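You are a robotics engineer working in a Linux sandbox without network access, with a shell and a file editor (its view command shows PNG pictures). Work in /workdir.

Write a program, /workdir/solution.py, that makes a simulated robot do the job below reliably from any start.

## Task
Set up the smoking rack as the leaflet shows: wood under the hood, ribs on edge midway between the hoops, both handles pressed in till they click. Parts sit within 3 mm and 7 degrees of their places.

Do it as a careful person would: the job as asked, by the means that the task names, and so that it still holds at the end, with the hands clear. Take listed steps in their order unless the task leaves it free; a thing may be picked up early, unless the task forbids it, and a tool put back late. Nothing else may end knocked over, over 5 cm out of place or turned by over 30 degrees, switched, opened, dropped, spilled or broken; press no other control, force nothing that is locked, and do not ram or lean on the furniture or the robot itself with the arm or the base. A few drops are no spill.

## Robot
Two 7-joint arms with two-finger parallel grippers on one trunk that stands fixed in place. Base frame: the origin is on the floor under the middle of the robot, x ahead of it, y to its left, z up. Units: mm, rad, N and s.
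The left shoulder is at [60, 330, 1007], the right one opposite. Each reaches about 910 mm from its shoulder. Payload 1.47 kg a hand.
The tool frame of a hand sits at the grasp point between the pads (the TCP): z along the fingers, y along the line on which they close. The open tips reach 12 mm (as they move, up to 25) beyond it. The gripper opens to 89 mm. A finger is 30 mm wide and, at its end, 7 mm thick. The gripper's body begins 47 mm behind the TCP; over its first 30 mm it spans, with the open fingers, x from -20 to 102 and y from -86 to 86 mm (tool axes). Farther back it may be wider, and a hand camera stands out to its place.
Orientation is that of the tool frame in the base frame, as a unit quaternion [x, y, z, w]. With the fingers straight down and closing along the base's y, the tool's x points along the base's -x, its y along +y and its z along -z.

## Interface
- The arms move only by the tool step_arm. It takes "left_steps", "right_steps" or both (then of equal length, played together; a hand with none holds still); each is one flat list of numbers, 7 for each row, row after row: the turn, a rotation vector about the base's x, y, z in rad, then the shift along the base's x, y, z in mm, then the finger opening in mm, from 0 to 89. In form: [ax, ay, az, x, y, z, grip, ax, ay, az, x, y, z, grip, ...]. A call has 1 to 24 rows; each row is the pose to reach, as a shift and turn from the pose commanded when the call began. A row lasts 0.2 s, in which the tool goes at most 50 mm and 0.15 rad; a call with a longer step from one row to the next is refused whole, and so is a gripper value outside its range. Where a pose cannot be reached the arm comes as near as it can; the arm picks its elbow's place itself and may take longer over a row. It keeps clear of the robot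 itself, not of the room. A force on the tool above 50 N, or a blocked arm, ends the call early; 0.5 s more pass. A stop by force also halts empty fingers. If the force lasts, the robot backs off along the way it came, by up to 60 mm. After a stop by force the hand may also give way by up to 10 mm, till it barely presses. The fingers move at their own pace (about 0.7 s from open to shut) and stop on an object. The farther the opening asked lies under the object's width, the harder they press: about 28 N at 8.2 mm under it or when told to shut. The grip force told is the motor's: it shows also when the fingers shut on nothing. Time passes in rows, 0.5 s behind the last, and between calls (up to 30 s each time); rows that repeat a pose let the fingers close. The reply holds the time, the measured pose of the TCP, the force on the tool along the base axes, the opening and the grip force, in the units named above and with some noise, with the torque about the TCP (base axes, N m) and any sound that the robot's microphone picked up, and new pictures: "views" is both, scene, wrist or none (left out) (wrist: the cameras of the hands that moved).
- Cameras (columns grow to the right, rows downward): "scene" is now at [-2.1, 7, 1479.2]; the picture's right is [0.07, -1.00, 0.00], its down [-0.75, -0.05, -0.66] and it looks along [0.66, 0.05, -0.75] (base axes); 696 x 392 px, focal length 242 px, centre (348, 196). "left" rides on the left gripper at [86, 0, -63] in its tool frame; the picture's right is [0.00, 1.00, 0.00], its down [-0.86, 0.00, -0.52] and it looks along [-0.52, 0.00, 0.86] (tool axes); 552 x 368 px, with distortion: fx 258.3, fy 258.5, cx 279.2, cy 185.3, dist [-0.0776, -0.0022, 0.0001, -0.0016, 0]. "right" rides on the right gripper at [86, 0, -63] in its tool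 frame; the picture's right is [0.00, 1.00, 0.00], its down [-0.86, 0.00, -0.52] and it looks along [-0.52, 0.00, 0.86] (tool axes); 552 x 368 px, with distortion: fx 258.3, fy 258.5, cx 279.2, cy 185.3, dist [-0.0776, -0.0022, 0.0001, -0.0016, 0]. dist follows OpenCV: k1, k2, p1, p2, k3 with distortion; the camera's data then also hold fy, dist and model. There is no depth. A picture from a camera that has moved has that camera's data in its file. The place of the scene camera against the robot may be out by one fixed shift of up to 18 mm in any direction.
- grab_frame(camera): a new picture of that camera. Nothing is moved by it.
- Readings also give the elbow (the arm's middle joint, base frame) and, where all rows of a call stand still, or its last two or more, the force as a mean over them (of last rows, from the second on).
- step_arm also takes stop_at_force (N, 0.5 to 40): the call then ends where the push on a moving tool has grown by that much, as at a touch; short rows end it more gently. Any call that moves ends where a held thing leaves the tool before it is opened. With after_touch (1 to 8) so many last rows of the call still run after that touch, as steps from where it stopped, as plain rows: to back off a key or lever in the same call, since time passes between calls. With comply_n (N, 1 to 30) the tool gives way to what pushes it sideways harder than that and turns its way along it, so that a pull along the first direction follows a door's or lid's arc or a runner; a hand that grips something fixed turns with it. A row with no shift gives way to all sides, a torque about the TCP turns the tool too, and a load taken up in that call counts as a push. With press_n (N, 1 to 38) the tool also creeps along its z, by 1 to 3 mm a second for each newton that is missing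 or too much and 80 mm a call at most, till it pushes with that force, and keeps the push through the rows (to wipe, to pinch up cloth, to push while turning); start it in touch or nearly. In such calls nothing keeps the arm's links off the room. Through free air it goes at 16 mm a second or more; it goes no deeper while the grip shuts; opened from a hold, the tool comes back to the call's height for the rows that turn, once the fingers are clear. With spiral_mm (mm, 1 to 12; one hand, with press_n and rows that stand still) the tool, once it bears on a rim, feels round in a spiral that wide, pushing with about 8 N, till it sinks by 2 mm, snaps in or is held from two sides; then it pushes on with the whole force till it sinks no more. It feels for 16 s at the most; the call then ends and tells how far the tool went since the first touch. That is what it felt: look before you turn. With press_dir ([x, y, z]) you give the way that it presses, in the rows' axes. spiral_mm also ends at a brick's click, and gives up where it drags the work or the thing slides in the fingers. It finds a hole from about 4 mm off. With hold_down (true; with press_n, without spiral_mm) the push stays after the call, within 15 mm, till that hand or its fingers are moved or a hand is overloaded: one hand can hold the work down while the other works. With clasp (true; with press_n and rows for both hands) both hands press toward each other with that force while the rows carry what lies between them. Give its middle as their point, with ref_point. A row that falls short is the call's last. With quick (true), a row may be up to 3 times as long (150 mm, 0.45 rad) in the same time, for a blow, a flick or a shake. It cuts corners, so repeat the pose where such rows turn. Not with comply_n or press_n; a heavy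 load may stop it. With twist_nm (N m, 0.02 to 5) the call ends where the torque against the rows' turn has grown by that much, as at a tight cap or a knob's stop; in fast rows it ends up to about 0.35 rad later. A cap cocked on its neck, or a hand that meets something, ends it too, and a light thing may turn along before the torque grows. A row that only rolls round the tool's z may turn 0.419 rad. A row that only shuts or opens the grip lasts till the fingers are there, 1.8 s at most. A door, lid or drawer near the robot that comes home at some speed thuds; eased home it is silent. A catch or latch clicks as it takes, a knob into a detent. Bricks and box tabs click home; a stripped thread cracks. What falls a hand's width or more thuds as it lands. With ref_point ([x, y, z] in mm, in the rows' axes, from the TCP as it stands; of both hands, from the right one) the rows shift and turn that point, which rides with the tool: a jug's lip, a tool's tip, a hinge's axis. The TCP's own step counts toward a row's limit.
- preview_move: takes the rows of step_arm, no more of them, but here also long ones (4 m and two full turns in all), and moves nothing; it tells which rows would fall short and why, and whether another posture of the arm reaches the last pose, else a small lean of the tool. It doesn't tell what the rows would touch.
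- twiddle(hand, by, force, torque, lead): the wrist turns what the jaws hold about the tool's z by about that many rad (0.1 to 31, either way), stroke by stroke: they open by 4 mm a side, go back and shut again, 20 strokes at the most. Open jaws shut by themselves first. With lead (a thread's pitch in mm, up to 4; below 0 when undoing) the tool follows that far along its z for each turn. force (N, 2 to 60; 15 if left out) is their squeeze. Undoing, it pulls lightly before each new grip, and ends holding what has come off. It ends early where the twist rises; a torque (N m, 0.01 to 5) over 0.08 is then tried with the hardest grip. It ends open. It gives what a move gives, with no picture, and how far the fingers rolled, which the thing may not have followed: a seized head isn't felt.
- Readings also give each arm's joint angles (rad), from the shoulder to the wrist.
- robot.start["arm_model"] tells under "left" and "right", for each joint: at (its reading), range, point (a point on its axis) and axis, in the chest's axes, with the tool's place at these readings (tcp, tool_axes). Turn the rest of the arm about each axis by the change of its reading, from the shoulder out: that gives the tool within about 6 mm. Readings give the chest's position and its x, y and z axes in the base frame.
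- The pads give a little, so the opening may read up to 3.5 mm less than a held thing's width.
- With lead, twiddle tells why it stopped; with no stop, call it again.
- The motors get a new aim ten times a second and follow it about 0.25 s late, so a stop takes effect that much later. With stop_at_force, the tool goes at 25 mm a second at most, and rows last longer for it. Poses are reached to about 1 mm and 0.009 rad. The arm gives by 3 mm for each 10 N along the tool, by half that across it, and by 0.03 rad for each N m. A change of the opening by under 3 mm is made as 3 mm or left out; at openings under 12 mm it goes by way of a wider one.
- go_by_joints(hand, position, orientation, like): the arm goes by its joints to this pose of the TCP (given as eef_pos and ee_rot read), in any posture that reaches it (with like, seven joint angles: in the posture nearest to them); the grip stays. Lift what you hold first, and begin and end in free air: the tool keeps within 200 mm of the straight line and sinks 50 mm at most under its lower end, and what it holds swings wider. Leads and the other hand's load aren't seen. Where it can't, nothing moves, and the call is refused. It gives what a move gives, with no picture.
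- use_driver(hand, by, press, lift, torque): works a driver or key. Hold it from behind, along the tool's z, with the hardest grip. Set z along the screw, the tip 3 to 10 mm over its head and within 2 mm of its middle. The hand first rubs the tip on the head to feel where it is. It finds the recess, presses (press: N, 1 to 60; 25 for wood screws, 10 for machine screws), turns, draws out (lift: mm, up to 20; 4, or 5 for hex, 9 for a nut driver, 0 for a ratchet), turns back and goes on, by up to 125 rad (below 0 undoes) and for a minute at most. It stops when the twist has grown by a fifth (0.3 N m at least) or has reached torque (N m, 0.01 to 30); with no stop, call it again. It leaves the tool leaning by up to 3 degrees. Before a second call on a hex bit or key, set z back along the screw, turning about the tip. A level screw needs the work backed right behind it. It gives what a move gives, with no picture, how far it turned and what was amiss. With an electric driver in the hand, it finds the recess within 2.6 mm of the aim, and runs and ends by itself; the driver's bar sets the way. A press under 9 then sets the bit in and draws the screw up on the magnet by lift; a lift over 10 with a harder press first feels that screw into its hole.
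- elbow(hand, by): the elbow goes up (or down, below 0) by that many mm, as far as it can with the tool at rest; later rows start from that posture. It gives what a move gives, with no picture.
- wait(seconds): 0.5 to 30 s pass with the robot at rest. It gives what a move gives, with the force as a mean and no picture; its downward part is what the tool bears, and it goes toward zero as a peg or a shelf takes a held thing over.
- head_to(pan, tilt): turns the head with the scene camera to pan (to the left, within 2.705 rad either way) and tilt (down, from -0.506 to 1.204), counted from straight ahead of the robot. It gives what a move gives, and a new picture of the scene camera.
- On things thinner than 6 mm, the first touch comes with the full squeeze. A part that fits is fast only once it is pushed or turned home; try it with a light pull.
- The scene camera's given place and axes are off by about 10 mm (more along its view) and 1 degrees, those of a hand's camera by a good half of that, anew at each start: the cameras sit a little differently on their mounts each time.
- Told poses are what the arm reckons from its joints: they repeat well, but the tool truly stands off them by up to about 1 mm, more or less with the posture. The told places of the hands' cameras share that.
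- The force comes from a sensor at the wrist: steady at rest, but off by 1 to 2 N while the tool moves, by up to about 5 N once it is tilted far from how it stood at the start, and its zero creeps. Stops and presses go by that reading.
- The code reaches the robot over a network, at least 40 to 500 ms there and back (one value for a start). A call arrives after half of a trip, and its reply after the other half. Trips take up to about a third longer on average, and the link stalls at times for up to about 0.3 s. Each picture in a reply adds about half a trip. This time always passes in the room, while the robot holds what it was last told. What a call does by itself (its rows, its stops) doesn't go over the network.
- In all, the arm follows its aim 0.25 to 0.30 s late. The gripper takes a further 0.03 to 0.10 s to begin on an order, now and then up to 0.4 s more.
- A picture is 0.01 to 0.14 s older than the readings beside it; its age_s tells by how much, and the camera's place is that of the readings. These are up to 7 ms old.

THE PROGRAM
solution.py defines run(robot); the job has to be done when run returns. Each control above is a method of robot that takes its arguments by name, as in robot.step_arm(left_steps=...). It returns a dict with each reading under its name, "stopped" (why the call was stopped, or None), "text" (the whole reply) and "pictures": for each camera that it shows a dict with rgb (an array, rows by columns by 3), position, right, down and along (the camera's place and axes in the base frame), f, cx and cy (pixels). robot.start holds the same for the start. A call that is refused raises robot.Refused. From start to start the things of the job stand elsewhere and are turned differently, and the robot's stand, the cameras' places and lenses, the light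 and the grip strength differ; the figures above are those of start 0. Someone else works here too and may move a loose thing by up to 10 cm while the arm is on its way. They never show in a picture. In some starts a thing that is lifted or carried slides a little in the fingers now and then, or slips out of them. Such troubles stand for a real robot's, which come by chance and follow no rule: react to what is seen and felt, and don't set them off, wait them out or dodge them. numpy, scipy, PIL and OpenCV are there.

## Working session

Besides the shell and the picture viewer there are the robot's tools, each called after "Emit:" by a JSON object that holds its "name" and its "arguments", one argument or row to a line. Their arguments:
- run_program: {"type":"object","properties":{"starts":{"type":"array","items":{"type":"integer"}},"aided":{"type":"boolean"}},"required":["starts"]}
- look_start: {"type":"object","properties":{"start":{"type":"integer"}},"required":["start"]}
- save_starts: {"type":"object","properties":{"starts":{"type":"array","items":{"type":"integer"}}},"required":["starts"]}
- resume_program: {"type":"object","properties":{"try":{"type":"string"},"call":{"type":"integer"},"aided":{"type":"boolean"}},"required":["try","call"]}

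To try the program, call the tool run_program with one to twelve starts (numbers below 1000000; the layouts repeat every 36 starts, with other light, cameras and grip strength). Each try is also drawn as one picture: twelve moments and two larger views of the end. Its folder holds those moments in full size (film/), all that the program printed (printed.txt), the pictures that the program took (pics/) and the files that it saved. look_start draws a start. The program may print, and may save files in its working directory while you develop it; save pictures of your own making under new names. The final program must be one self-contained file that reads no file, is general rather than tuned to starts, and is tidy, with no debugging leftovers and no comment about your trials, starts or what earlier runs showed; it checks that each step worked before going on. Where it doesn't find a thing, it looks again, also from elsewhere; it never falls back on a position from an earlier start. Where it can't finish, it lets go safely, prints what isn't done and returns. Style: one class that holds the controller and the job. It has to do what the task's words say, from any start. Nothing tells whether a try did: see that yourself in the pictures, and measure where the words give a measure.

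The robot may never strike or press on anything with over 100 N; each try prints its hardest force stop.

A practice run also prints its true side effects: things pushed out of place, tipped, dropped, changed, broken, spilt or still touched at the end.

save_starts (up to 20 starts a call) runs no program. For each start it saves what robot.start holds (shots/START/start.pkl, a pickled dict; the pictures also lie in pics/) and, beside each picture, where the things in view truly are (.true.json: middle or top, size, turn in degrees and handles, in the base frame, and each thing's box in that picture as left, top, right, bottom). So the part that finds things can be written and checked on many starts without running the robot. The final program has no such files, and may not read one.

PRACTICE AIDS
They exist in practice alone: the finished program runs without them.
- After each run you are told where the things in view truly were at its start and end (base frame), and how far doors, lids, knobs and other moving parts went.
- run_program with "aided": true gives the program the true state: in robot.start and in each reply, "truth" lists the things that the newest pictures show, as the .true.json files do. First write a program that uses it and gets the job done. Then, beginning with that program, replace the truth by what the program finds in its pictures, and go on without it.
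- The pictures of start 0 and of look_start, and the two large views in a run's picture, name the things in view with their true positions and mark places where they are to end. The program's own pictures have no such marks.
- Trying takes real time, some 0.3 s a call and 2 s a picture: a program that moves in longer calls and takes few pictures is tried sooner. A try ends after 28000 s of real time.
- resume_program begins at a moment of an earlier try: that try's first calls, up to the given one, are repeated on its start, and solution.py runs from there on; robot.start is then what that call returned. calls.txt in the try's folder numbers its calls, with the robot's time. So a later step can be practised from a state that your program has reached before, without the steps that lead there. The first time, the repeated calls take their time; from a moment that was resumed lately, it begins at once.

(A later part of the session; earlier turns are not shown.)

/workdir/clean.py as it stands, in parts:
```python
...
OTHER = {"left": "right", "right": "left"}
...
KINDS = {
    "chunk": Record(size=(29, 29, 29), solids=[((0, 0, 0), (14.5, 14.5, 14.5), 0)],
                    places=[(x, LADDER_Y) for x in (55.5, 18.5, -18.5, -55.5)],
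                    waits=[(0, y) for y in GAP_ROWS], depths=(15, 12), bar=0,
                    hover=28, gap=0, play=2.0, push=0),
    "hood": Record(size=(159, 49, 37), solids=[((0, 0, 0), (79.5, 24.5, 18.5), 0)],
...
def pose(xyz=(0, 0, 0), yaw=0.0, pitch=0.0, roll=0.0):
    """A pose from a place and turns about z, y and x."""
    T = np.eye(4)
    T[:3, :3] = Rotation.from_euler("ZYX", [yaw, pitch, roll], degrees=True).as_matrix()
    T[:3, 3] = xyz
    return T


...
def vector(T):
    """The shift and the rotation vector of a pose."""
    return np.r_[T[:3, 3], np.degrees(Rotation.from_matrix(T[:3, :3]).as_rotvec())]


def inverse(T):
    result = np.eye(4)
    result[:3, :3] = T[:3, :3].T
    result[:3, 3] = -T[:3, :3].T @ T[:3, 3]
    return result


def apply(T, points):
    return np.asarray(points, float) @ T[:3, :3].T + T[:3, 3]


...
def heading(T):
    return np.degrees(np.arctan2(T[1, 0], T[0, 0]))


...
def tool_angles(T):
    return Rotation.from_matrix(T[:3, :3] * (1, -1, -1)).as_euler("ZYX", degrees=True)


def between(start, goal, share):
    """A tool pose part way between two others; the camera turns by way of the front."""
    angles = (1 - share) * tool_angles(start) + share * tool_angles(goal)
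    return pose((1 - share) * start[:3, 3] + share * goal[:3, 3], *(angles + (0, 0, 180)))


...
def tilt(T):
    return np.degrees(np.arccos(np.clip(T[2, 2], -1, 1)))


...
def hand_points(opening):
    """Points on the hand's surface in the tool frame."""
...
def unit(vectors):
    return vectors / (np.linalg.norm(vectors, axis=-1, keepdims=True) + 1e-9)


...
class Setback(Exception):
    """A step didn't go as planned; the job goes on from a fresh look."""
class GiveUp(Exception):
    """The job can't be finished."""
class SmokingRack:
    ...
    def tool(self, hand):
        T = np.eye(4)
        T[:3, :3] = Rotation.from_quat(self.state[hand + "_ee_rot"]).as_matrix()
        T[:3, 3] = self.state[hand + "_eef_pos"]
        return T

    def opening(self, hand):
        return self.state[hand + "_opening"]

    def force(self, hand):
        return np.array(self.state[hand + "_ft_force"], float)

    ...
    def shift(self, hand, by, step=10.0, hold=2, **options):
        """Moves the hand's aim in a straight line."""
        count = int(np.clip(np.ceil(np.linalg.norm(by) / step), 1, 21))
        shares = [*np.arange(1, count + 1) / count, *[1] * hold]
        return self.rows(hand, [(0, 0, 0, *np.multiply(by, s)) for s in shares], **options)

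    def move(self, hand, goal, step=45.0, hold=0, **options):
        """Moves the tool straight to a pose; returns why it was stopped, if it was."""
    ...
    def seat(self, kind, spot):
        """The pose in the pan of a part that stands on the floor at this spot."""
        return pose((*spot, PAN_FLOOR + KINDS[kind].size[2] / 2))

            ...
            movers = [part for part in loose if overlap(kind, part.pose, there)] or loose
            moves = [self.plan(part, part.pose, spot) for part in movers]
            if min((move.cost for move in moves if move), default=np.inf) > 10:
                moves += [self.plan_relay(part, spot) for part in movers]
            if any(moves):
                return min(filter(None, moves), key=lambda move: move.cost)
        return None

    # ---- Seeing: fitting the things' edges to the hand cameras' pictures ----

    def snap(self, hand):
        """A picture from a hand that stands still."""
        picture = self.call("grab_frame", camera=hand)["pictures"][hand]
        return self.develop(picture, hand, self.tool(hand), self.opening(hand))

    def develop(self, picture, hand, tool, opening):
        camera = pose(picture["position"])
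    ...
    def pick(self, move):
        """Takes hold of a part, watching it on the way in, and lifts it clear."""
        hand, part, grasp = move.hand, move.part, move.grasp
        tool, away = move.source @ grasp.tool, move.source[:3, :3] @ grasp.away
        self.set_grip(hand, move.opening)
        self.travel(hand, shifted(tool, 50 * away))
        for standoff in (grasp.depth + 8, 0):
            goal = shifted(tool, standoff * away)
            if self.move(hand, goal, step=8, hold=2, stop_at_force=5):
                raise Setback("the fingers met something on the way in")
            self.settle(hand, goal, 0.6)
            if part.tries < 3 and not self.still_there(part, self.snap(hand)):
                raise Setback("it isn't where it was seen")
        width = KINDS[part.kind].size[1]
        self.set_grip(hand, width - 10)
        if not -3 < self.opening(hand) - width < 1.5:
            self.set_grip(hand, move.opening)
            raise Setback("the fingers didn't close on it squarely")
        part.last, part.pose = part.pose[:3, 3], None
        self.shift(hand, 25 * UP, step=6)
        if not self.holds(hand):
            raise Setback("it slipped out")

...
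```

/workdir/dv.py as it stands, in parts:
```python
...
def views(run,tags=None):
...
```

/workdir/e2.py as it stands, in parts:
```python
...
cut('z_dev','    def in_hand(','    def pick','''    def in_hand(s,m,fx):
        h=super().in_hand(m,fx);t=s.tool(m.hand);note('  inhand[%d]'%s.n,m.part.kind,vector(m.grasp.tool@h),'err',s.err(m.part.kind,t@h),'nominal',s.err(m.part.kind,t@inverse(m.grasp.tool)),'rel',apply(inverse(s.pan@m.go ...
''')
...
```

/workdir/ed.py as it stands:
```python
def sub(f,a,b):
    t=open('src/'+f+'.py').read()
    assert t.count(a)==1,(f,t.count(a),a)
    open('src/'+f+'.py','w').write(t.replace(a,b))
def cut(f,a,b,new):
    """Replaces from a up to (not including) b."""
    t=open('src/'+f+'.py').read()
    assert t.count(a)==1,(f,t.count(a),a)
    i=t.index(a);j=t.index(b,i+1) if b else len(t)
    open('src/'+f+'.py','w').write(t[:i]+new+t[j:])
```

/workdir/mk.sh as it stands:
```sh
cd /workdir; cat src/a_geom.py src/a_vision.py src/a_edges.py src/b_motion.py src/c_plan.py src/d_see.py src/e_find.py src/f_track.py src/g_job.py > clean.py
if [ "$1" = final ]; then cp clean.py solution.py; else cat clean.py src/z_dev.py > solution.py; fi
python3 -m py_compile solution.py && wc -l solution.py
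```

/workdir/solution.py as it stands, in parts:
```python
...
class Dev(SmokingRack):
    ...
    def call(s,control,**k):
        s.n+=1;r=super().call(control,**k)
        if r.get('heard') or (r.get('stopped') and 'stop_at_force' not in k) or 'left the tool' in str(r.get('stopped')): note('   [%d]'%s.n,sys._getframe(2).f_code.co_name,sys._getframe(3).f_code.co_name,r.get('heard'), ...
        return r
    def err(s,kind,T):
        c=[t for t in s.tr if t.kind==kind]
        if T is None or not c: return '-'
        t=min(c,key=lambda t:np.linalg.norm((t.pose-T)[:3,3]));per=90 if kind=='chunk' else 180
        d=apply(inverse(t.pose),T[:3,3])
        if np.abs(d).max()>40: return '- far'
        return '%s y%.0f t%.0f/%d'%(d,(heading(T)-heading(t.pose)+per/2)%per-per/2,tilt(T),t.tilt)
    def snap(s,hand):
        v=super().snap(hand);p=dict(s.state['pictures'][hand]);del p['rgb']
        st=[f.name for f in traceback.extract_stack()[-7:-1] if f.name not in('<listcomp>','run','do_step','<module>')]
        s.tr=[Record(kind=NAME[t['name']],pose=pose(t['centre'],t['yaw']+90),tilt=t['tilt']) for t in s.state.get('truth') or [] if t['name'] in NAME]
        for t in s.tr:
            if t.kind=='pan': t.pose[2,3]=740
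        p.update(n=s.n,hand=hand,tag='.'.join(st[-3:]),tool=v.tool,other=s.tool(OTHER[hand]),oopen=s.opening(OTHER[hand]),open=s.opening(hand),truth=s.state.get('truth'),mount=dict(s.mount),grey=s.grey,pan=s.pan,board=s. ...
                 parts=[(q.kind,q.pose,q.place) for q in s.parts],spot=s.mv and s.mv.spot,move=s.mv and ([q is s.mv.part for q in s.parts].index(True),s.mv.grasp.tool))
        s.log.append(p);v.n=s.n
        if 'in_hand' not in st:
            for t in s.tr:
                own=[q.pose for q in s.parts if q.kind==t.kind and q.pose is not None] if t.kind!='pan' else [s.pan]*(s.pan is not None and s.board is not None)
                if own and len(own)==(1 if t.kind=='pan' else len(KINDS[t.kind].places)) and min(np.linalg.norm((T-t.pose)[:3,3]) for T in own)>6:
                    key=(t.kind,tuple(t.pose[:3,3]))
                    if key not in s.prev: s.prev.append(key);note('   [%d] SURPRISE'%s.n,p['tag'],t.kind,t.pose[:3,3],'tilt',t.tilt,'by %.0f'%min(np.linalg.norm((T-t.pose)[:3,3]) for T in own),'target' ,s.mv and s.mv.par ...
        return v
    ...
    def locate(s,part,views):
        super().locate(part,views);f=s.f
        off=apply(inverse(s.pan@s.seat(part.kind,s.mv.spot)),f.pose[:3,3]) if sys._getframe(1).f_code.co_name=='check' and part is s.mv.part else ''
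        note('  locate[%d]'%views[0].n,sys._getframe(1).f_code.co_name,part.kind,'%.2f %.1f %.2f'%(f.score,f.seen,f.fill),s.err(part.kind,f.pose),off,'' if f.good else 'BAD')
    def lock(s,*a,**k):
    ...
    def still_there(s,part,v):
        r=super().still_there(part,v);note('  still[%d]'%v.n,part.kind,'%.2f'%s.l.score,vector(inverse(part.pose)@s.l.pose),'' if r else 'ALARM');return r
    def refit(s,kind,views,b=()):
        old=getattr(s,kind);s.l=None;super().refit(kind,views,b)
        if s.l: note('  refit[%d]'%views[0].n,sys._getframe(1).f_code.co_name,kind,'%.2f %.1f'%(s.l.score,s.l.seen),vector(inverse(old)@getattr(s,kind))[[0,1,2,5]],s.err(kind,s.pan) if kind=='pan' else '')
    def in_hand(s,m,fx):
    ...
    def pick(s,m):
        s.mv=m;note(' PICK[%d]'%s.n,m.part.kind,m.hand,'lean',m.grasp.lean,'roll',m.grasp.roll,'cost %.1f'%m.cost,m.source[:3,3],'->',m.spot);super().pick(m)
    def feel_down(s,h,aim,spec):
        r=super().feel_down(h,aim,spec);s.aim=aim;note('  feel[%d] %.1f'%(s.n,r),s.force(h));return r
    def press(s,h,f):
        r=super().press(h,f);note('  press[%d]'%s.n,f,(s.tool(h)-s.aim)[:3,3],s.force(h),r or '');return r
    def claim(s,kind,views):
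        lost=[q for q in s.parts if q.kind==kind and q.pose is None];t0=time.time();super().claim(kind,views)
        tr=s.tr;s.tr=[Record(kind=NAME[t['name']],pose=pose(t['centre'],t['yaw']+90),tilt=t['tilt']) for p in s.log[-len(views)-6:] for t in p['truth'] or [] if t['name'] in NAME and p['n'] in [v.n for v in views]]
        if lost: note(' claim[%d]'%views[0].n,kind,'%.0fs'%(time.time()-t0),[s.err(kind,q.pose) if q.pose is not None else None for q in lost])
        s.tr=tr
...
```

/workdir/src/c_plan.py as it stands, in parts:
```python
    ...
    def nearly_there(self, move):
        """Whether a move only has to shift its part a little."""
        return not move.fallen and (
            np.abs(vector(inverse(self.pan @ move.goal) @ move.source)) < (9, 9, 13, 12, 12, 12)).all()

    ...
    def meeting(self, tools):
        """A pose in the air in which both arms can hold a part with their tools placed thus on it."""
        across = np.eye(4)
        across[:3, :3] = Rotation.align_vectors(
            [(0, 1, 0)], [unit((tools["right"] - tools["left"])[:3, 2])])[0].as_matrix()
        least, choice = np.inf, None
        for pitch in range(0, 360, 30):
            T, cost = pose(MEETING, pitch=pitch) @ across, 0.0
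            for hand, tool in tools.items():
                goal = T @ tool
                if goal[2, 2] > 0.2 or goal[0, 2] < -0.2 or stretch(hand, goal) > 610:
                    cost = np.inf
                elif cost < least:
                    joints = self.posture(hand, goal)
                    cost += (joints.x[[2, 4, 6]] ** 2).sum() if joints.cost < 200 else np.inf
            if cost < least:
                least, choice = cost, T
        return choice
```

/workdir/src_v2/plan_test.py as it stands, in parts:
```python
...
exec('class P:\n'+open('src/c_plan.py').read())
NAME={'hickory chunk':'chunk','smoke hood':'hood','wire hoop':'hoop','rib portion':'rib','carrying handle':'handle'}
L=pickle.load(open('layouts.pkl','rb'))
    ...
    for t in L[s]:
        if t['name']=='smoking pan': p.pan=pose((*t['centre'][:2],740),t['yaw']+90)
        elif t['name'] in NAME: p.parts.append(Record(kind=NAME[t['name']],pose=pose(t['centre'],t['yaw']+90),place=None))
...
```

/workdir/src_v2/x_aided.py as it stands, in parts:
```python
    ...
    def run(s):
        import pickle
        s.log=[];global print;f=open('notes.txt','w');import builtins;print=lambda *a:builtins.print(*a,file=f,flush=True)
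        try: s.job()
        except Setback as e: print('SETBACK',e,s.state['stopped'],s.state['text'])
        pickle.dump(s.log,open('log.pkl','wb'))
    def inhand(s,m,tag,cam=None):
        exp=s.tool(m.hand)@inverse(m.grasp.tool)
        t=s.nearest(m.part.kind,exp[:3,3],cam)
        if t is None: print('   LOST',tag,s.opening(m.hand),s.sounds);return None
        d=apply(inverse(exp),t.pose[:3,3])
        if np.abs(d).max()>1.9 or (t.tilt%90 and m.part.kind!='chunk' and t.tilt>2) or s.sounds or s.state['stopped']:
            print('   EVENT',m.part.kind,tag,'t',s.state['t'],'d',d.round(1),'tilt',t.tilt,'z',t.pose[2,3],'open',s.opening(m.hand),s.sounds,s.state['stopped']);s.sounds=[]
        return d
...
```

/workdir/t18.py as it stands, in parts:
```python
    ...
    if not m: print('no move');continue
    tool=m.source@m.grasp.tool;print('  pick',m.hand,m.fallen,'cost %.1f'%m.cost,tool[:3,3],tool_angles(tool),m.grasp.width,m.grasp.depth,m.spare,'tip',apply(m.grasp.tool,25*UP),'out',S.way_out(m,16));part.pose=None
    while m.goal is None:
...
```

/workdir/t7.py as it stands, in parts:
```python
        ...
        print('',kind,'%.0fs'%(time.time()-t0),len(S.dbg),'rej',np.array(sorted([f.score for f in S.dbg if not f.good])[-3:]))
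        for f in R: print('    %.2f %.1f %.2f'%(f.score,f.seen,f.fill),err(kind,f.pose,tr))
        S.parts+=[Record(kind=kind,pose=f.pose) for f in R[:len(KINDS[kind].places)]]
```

```bash
cd /workdir && python3 - <<'E'
from ed import *
sub('c_plan','''                    cost += (joints.x[[2, 4, 6]] ** 2).sum() if joints.cost < 200 else np.inf''','''                    twist = joints.x[[2, 4, 5, 6]] - (0, 0, 0.8, 0)
                    cost += twist @ twist if joints.cost < 40 else np.inf''')
E
cat > src/z_dev.py <<'E'


import pickle,sys,time,builtins,traceback
DROPS=dict(chunk=.1,hood=.3,hoop=.35,rib=.35,handle=.5)
np.set_printoptions(precision=1,suppress=True,linewidth=200)
NAME={'hickory chunk':'chunk','smoke hood':'hood','wire hoop':'hoop','rib portion':'rib','carrying handle':'handle','smoking pan':'pan'}
_f=open('notes.txt','w')
def note(*a): builtins.print(*a,file=_f,flush=True)
def print(*a): note('!!',*a)
class Dev(SmokingRack):
    log=[];n=0;mv=None;tr=[];prev=[];aim=np.eye(4);fits=[]
    def call(s,control,**k):
        s.n+=1
        try: r=super().call(control,**k)
        except s.robot.Refused as e: note('   [%d] REFUSED'%s.n,control,[f.name for f in traceback.extract_stack()[-6:-1]],str(e)[:200]);raise
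        if r.get('heard') or (r.get('stopped') and 'stop_at_force' not in k) or 'left the tool' in str(r.get('stopped')): note('   [%d]'%s.n,sys._getframe(2).f_code.co_name,sys._getframe(3).f_code.co_name,r.get('heard'),r.get('stopped'))
        return r
    def err(s,kind,T):
        c=[t for t in s.tr if t.kind==kind]
        if T is None or not c: return '-'
        t=min(c,key=lambda t:np.linalg.norm((t.pose-T)[:3,3]));per=90 if kind=='chunk' else 180
        d=apply(inverse(t.pose),T[:3,3])
        if np.abs(d).max()>40: return '- far'
        return '%s y%.0f t%.0f/%d'%(d,(heading(T)-heading(t.pose)+per/2)%per-per/2,tilt(T),t.tilt)
    def truth(s,views): s.tr=[t for v in views for t in v.tr]
    def snap(s,hand):
        v=super().snap(hand);p=dict(s.state['pictures'][hand]);del p['rgb']
        st=[f.name for f in traceback.extract_stack()[-8:-1] if f.name not in('<listcomp>','run','advance','<module>')];st=list(dict.fromkeys(st))
        s.tr=v.tr=[Record(kind=NAME[t['name']],pose=pose(t['centre'],t['yaw']+90),tilt=t['tilt']) for t in s.state.get('truth') or [] if t['name'] in NAME]
        for t in s.tr:
            if t.kind=='pan': t.pose[2,3]=740
        p.update(n=s.n,hand=hand,tag='.'.join(st[-4:]),tool=v.tool,other=s.tool(OTHER[hand]),oopen=s.opening(OTHER[hand]),open=s.opening(hand),truth=s.state.get('truth'),mount=dict(s.mount),grey=s.grey,pan=s.pan,board=s.board,
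                 parts=[(q.kind,q.pose,q.placed and q.spot) for q in s.all],spot=s.mv and s.mv.spot,move=s.mv and ([q is s.mv.part for q in s.all].index(True),s.mv.grasp.tool,s.mv.hand))
        s.log.append(p);v.n=s.n
        if 'in_hand' not in st:
            for t in s.tr:
                own=[q.pose for q in s.parts if q.kind==t.kind and q.pose is not None] if t.kind!='pan' else [s.pan]*(s.pan is not None and s.board is not None)
                if own and len(own)==(1 if t.kind=='pan' else len(KINDS[t.kind].places)) and min(np.linalg.norm((T-t.pose)[:3,3]) for T in own)>6:
                    key=(t.kind,tuple(t.pose[:3,3]))
                    if key not in s.prev: s.prev.append(key);note('   [%d] SURPRISE'%s.n,p['tag'],t.kind,t.pose[:3,3],'tilt',t.tilt,'by %.0f'%min(np.linalg.norm((T-t.pose)[:3,3]) for T in own))
        return v
    def measure(s,kind,T,views,b):
        s.f=super().measure(kind,T,views,b);return s.f
    def locate(s,part,views):
        super().locate(part,views);f=s.f;s.truth(views)
        off=apply(inverse(s.pan@seat(part.kind,part.spot)),f.pose[:3,3]) if part.spot else ''
        note('  locate[%d]'%views[0].n,len(views),part.kind,'%.2f %.1f %.2f'%(f.score,f.seen,f.fill),s.err(part.kind,f.pose),off,'' if f.fair else 'BAD')
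    def fit(s,*a,**k):
        f=super().fit(*a,**k)
        if a[3][0]==.7: s.kept=f
        return f
    def lock(s,*a,**k):
        s.l=super().lock(*a,**k);return s.l
    def still_there(s,part,v):
        r=super().still_there(part,v);note('  still[%d]'%v.n,part.kind,'%.2f'%s.l.score,vector(inverse(part.pose)@s.l.pose),'' if r else 'ALARM');return r
    def refit(s,kind,views,b=()):
        old=getattr(s,kind);s.l=None;super().refit(kind,views,b)
        if s.l: note('  refit[%d]'%views[0].n,sys._getframe(1).f_code.co_name,kind,'%.2f %.1f'%(s.l.score,s.l.seen),vector(inverse(old)@getattr(s,kind))[[0,1,2,5]],s.err(kind,s.pan) if kind=='pan' else '')
    def in_hand(s,m,fx):
        h=super().in_hand(m,fx);t=s.tool(m.hand);note('  inhand[%d]'%s.n,m.part.kind,vector(m.grasp.tool@h),'err',s.err(m.part.kind,t@h),'nominal',s.err(m.part.kind,t@inverse(m.grasp.tool)),'sc %.2f %.2f'%(s.kept.score,s.l.score),'rel',apply(inverse(s.pan@m.goal),(t@h)[:3,3]));return h
    def in_air(s,kind,T,h):
        r=super().in_air(kind,T,h);note('  air[%d]'%s.n,h,vector(inverse(T)@r),'err',s.err(kind,r),'nominal',s.err(kind,T));return r
    def squeeze(s,h,w):
        n=s.n;s.got=[];r=super().squeeze(h,w)
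        if not r or s.mv.fallen: note('  squeeze[%d]'%n,h,w,s.got[0],r,'tip z %.1f'%apply(s.tool(h),hand_points(w))[:,2].min())
        return r
    def set_grip(s,h,o):
        super().set_grip(h,o);s.got=getattr(s,'got',[])+[s.opening(h)]
    def take_hold(s,m):
        s.mv=m;note(' PICK[%d]'%s.n,m.part.kind,m.hand,'FALLEN' if m.fallen else 'NEAR' if s.nearly_there(m) else 'RELAY' if m.spot!=m.place else '-',tool_angles(m.source@m.grasp.tool),'depth',m.grasp.depth,'cost %.1f'%m.cost,m.source[:3,3],'->',m.spot);super().take_hold(m)
    def put(s,m,fx,goal):
        if not hasattr(m.part,'diced'):
            m.part.diced=1
            if s.dice.random()<DROPS.get(m.part.kind,0):
                a=s.tool(m.hand);b=getattr(s,fx)@goal@m.grasp.tool;mid=between(a,b,s.dice.uniform(.15,.9));mid[0,3]+=s.dice.uniform(0,30)
                tops=[q.pose[2,3]+KINDS[q.kind].size[2]/2 for q in s.parts if q.pose is not None and min(np.linalg.norm((q.pose-e)[:2,3]) for e in (a,b))<200]
                mid[2,3]=max(tops+[785])+35+m.grasp.tool[2,3]+KINDS[m.part.kind].size[2]/2;a[2,3]=mid[2,3];s.move(m.hand,a)
                s.move(m.hand,mid@pose((0,0,0),*s.dice.uniform(-8,8,3)));g=s.grip[m.hand];s.grip[m.hand]=g+22
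                s.shift(m.hand,60*unit((b-a)[:3,3]*(1,1,0)),step=15);s.set_grip(m.hand,g);note(' DROP[%d]'%s.n,m.part.kind,mid[:3,3]);raise Setback('dropped')
        super().put(m,fx,goal)
    def feel_down(s,h,aim,spec):
        r=super().feel_down(h,aim,spec);s.aim=aim;note('  feel[%d] %.1f'%(s.n,r),s.force(h));return r
    def press(s,h,f):
        r=super().press(h,f);note('  press[%d]'%s.n,f,(s.tool(h)-s.aim)[:3,3],s.force(h),r or '');return r
    def hunt_fallen(s,kind,views,b):
        F=super().hunt_fallen(kind,views,b);s.truth(views)
        for f in sorted(F,key=lambda f:-f.score*f.seen**.3)[:1]: note('  fallen[%d]'%views[0].n,kind,'%.2f %.1f %.2f'%(f.score,f.seen,f.fill),f.pose[:3,3],s.err(kind,f.pose),{(*t.pose[:3,3].astype(int).tolist(),t.tilt) for t in s.tr if t.kind==kind and t.tilt>12})
        return F
    def claim(s,kind,views,fallen=False):
        lost=s.lost(kind);t0=time.time();super().claim(kind,views,fallen);s.truth(views)
        if lost: note(' claim[%d]'%views[0].n,kind,'%.0fs'%(time.time()-t0),[s.err(kind,q.pose) if q.pose is not None else None for q in lost])
    def sweep(s,h,yaw=0):
        if yaw and s.board is not None: raise GiveUp('dev: not found')
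        return super().sweep(h,yaw)
    def advance(s,kind):
        try:
            super().advance(kind)
            if DROPS and any(q.failures>5 and not q.placed for q in s.parts): raise GiveUp('dev: too many')
        except GiveUp as e:
            if not DROPS: raise
            note('!! SKIP',kind,e);s.parts=[q for q in s.parts if q.pose is not None and (q.placed or q.failures<=5)]
    def survey(s):
        s.all=list(s.parts);s.dice=np.random.default_rng(int(s.robot.start['pictures']['scene']['rgb'].sum()))
        super().survey();note('survey',s.err('pan',s.pan),[vector(m) for m in s.mount.values()])
def run(robot):
    s=Dev(robot);t0=time.time()
    try: s.run()
    except Exception: print(traceback.format_exc())
    note('END t',s.state['t'],'calls',s.n,'pics',len(s.log),'real %.0f'%(time.time()-t0));pickle.dump(s.log,open('log.pkl','wb'))
E
sh mk.sh; python3 -m pyflakes clean.py 2>&1 | head
```

```text
1820 solution.py
python3.13: No module named pyflakes
```

Emit:
{"name": "run_program", "arguments": {
  "starts": [108,109,110,111],
  "aided": true
}}

```text
start 108: the program ran to its end; ended at 2669 s after 1410 calls; force stops 0; side effects: smoke handle0 on the floor; picture: runs/021_start108/film.png
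truly, at the start (base frame, mm): smoking pan middle [688.0, 145.0, 749.0], turned -84.0 degrees; hickory chunk middle [532.0, -148.0, 754.0], turned 95.0 degrees; hickory chunk middle [545.0, -34.0, 754.0], turned -48.0 degrees; hickory chunk middle [835.0, -146.0, 754.0], turned -107.0 degrees; hickory chunk middle [846.0, -253.0, 754.0], turned 173.0 degrees; smoke hood middle [564.0, 433.0, 768.0], turned 11.0 degrees; wire hoop middle [702.0, 353.0, 775.0], turned -79.0 degrees; wire hoop middle [695.0, 389.0, 775.0], turned -79.0 degrees; wire hoop middle [688.0, 424.0, 775.0], turned -79.0 degrees; wire hoop middle [681.0, 460.0, 775.0], turned -79.0 degrees; wire hoop middle [675.0, 495.0, 775.0], turned -79.0 degrees; rib portion middle [538.0, 91.0, 769.0], turned 1.0 degrees; rib portion middle [720.0, -132.0, 779.0], turned -83.0 degrees; rib portion middle [778.0, -196.0, 779.0], turned -93.0 degrees; rib portion middle [734.0, -255.0, 779.0], turned -87.0 degrees; carrying handle middle [667.0, 536.0, 794.0], turned -79.0 degrees
truly, at the end (base frame, mm): smoking pan middle [688.0, 145.0, 749.0], turned -84.0 degrees; smoke hood middle [678.0, 250.0, 763.0], turned -84.0 degrees; wire hoop middle [700.0, 32.0, 770.0], turned -84.0 degrees; wire hoop middle [695.0, 76.0, 770.0], turned 96.0 degrees; wire hoop middle [690.0, 119.0, 770.0], turned 96.0 degrees; wire hoop middle [682.0, 207.0, 771.0], turned -84.0 degrees; wire hoop middle [686.0, 163.0, 770.0], turned 96.0 degrees; rib portion middle [684.0, 185.0, 774.0], turned 96.0 degrees; rib portion middle [698.0, 53.0, 774.0], turned -85.0 degrees; rib portion middle [693.0, 98.0, 774.0], turned -84.0 degrees; rib portion middle [688.0, 141.0, 774.0], turned -84.0 degrees; carrying handle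 middle [384.0, -315.0, 6.0], turned -117.0 degrees; carrying handle middle [915.0, 521.0, 746.0], turned 125.0 degrees; hoop board middle [636.0, 457.0, 752.0], turned -79.0 degrees; rib board middle [684.0, -167.0, 745.0], turned -83.0 degrees

start 109: the program ran to its end; ended at 2043 s after 1060 calls; force stops 0; side effects: smoke handle0 on the floor; smoke handle1 on the floor; picture: runs/021_start109/film.png
truly, at the start (base frame, mm): smoking pan middle [706.0, -5.0, 749.0], turned -90.0 degrees; hickory chunk middle [547.0, -99.0, 754.0], turned 147.0 degrees; hickory chunk middle [572.0, -267.0, 764.0], turned -136.0 degrees; hickory chunk middle [578.0, -384.0, 764.0], turned -84.0 degrees; hickory chunk middle [617.0, -491.0, 754.0], turned -173.0 degrees; smoke hood middle [589.0, 292.0, 768.0], turned -1.0 degrees; wire hoop middle [708.0, 187.0, 775.0], turned -91.0 degrees; wire hoop middle [709.0, 223.0, 775.0], turned -91.0 degrees; wire hoop middle [709.0, 259.0, 775.0], turned -91.0 degrees; wire hoop middle [710.0, 295.0, 775.0], turned -91.0 degrees; wire hoop middle [710.0, 331.0, 775.0], turned -91.0 degrees; rib portion middle [733.0, -203.0, 779.0], turned -89.0 degrees; rib portion middle [698.0, -298.0, 779.0], turned -91.0 degrees; rib portion middle [697.0, -360.0, 779.0], turned -93.0 degrees; rib portion middle [696.0, -422.0, 779.0], turned -95.0 degrees; carrying handle middle [711.0, 373.0, 794.0], turned -91.0 degrees
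truly, at the end (base frame, mm): smoking pan middle [703.0, -5.0, 749.0], turned -90.0 degrees; smoke hood middle [702.0, 98.0, 763.0], turned -90.0 degrees; wire hoop middle [702.0, 57.0, 772.0], turned 90.0 degrees; wire hoop middle [702.0, -75.0, 770.0], turned 90.0 degrees; wire hoop middle [703.0, -31.0, 770.0], turned -90.0 degrees; wire hoop middle [703.0, -119.0, 770.0], turned -90.0 degrees; wire hoop middle [703.0, 14.0, 770.0], turned -90.0 degrees; rib portion middle [703.0, -10.0, 774.0], turned -90.0 degrees; rib portion middle [703.0, 35.0, 774.0], turned -90.0 degrees; rib portion middle [703.0, -98.0, 774.0], turned -89.0 degrees; rib portion middle [702.0, -53.0, 774.0], turned -90.0 degrees; carrying handle middle [284.0, 105.0, 6.0], turned 76.0 degrees; carrying handle middle [641.0, 178.0, 6.0], turned -81.0 degrees; rib board middle [657.0, -328.0, 745.0], turned -91.0 degrees; hoop board middle [664.0, 302.0, 752.0], turned -91.0 degrees

start 110: the program ran to its end; ended at 2421 s after 1421 calls; force stops 0; side effects: smoke handle1 on the floor; picture: runs/021_start110/film.png
truly, at the start (base frame, mm): smoking pan middle [702.0, -110.0, 749.0], turned -101.0 degrees; hickory chunk middle [560.0, -133.0, 754.0], turned -122.0 degrees; hickory chunk middle [540.0, -209.0, 754.0], turned 37.0 degrees; hickory chunk middle [530.0, -473.0, 764.0], turned -172.0 degrees; hickory chunk middle [773.0, -407.0, 759.0], turned 98.0 degrees; smoke hood middle [628.0, 205.0, 768.0], turned -7.0 degrees; wire hoop middle [736.0, 88.0, 775.0], turned -97.0 degrees; wire hoop middle [740.0, 124.0, 775.0], turned -97.0 degrees; wire hoop middle [744.0, 159.0, 775.0], turned -97.0 degrees; wire hoop middle [748.0, 195.0, 775.0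], turned -97.0 degrees; wire hoop middle [753.0, 231.0, 775.0], turned -97.0 degrees; rib portion middle [681.0, -332.0, 779.0], turned -95.0 degrees; rib portion middle [611.0, -378.0, 779.0], turned 68.0 degrees; rib portion middle [667.0, -455.0, 779.0], turned -99.0 degrees; rib portion middle [659.0, -516.0, 779.0], turned -101.0 degrees; carrying handle middle [758.0, 273.0, 794.0], turned -97.0 degrees
truly, at the end (base frame, mm): smoking pan middle [700.0, -109.0, 749.0], turned -101.0 degrees; smoke hood middle [719.0, -6.0, 763.0], turned -101.0 degrees; wire hoop middle [679.0, -221.0, 770.0], turned -101.0 degrees; wire hoop middle [695.0, -136.0, 772.0], turned -101.0 degrees; wire hoop middle [703.0, -91.0, 770.0], turned 79.0 degrees; wire hoop middle [687.0, -179.0, 771.0], turned -101.0 degrees; wire hoop middle [712.0, -47.0, 774.0], turned -101.0 degrees; rib portion middle [681.0, -332.0, 779.0], turned -95.0 degrees; rib portion middle [691.0, -156.0, 774.0], turned 79.0 degrees; rib portion middle [708.0, -70.0, 774.0], turned -100.0 degrees; rib portion middle [698.0, -113.0, 774.0], turned -101.0 degrees; carrying handle middle [673.0, -249.0, 789.0], turned -101.0 degrees; carrying handle middle [660.0, 159.0, 6.0], turned -129.0 degrees; rib board middle [631.0, -419.0, 745.0], turned -97.0 degrees; hoop board middle [699.0, 210.0, 752.0], turned -96.0 degrees

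start 111: the program ran to its end; ended at 2229 s after 1262 calls; force stops 0; side effects: none; picture: runs/021_start111/film.png
truly, at the start (base frame, mm): smoking pan middle [681.0, 59.0, 749.0], turned -91.0 degrees; hickory chunk middle [590.0, -169.0, 764.0], turned -95.0 degrees; hickory chunk middle [546.0, -82.0, 754.0], turned 37.0 degrees; hickory chunk middle [530.0, -333.0, 759.0], turned -72.0 degrees; hickory chunk middle [535.0, -400.0, 754.0], turned 101.0 degrees; smoke hood middle [612.0, 363.0, 768.0], turned 1.0 degrees; wire hoop middle [734.0, 261.0, 775.0], turned -89.0 degrees; wire hoop middle [733.0, 297.0, 775.0], turned -89.0 degrees; wire hoop middle [732.0, 333.0, 775.0], turned -89.0 degrees; wire hoop middle [732.0, 369.0, 775.0], turned -89.0 degrees; wire hoop middle [731.0, 405.0, 775.0], turned -89.0 degrees; rib portion middle [705.0, -165.0, 779.0], turned -86.0 degrees; rib portion middle [707.0, -227.0, 779.0], turned -88.0 degrees; rib portion middle [734.0, -284.0, 779.0], turned 83.0 degrees; rib portion middle [711.0, -351.0, 779.0], turned -92.0 degrees; carrying handle middle [731.0, 447.0, 794.0], turned -89.0 degrees
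truly, at the end (base frame, mm): smoking pan middle [681.0, 59.0, 749.0], turned -91.0 degrees; smoke hood middle [683.0, 163.0, 763.0], turned 89.0 degrees; wire hoop middle [682.0, 77.0, 770.0], turned -91.0 degrees; wire hoop middle [679.0, -55.0, 770.0], turned -91.0 degrees; wire hoop middle [681.0, 33.0, 770.0], turned -91.0 degrees; wire hoop middle [680.0, -11.0, 770.0], turned -91.0 degrees; wire hoop middle [682.0, 121.0, 770.0], turned 89.0 degrees; rib portion middle [680.0, 10.0, 774.0], turned -91.0 degrees; rib portion middle [681.0, 55.0, 774.0], turned -91.0 degrees; rib portion middle [680.0, -34.0, 774.0], turned 90.0 degrees; rib portion middle [682.0, 99.0, 774.0], turned -91.0 degrees; carrying handle middle [679.0, -87.0, 789.0], turned -91.0 degrees; carrying handle middle [564.0, -302.0, 757.0], turned -178.0 degrees; hoop board middle [686.0, 374.0, 752.0], turned -89.0 degrees; rib board middle [668.0, -260.0, 745.0], turned -88.0 degrees
```

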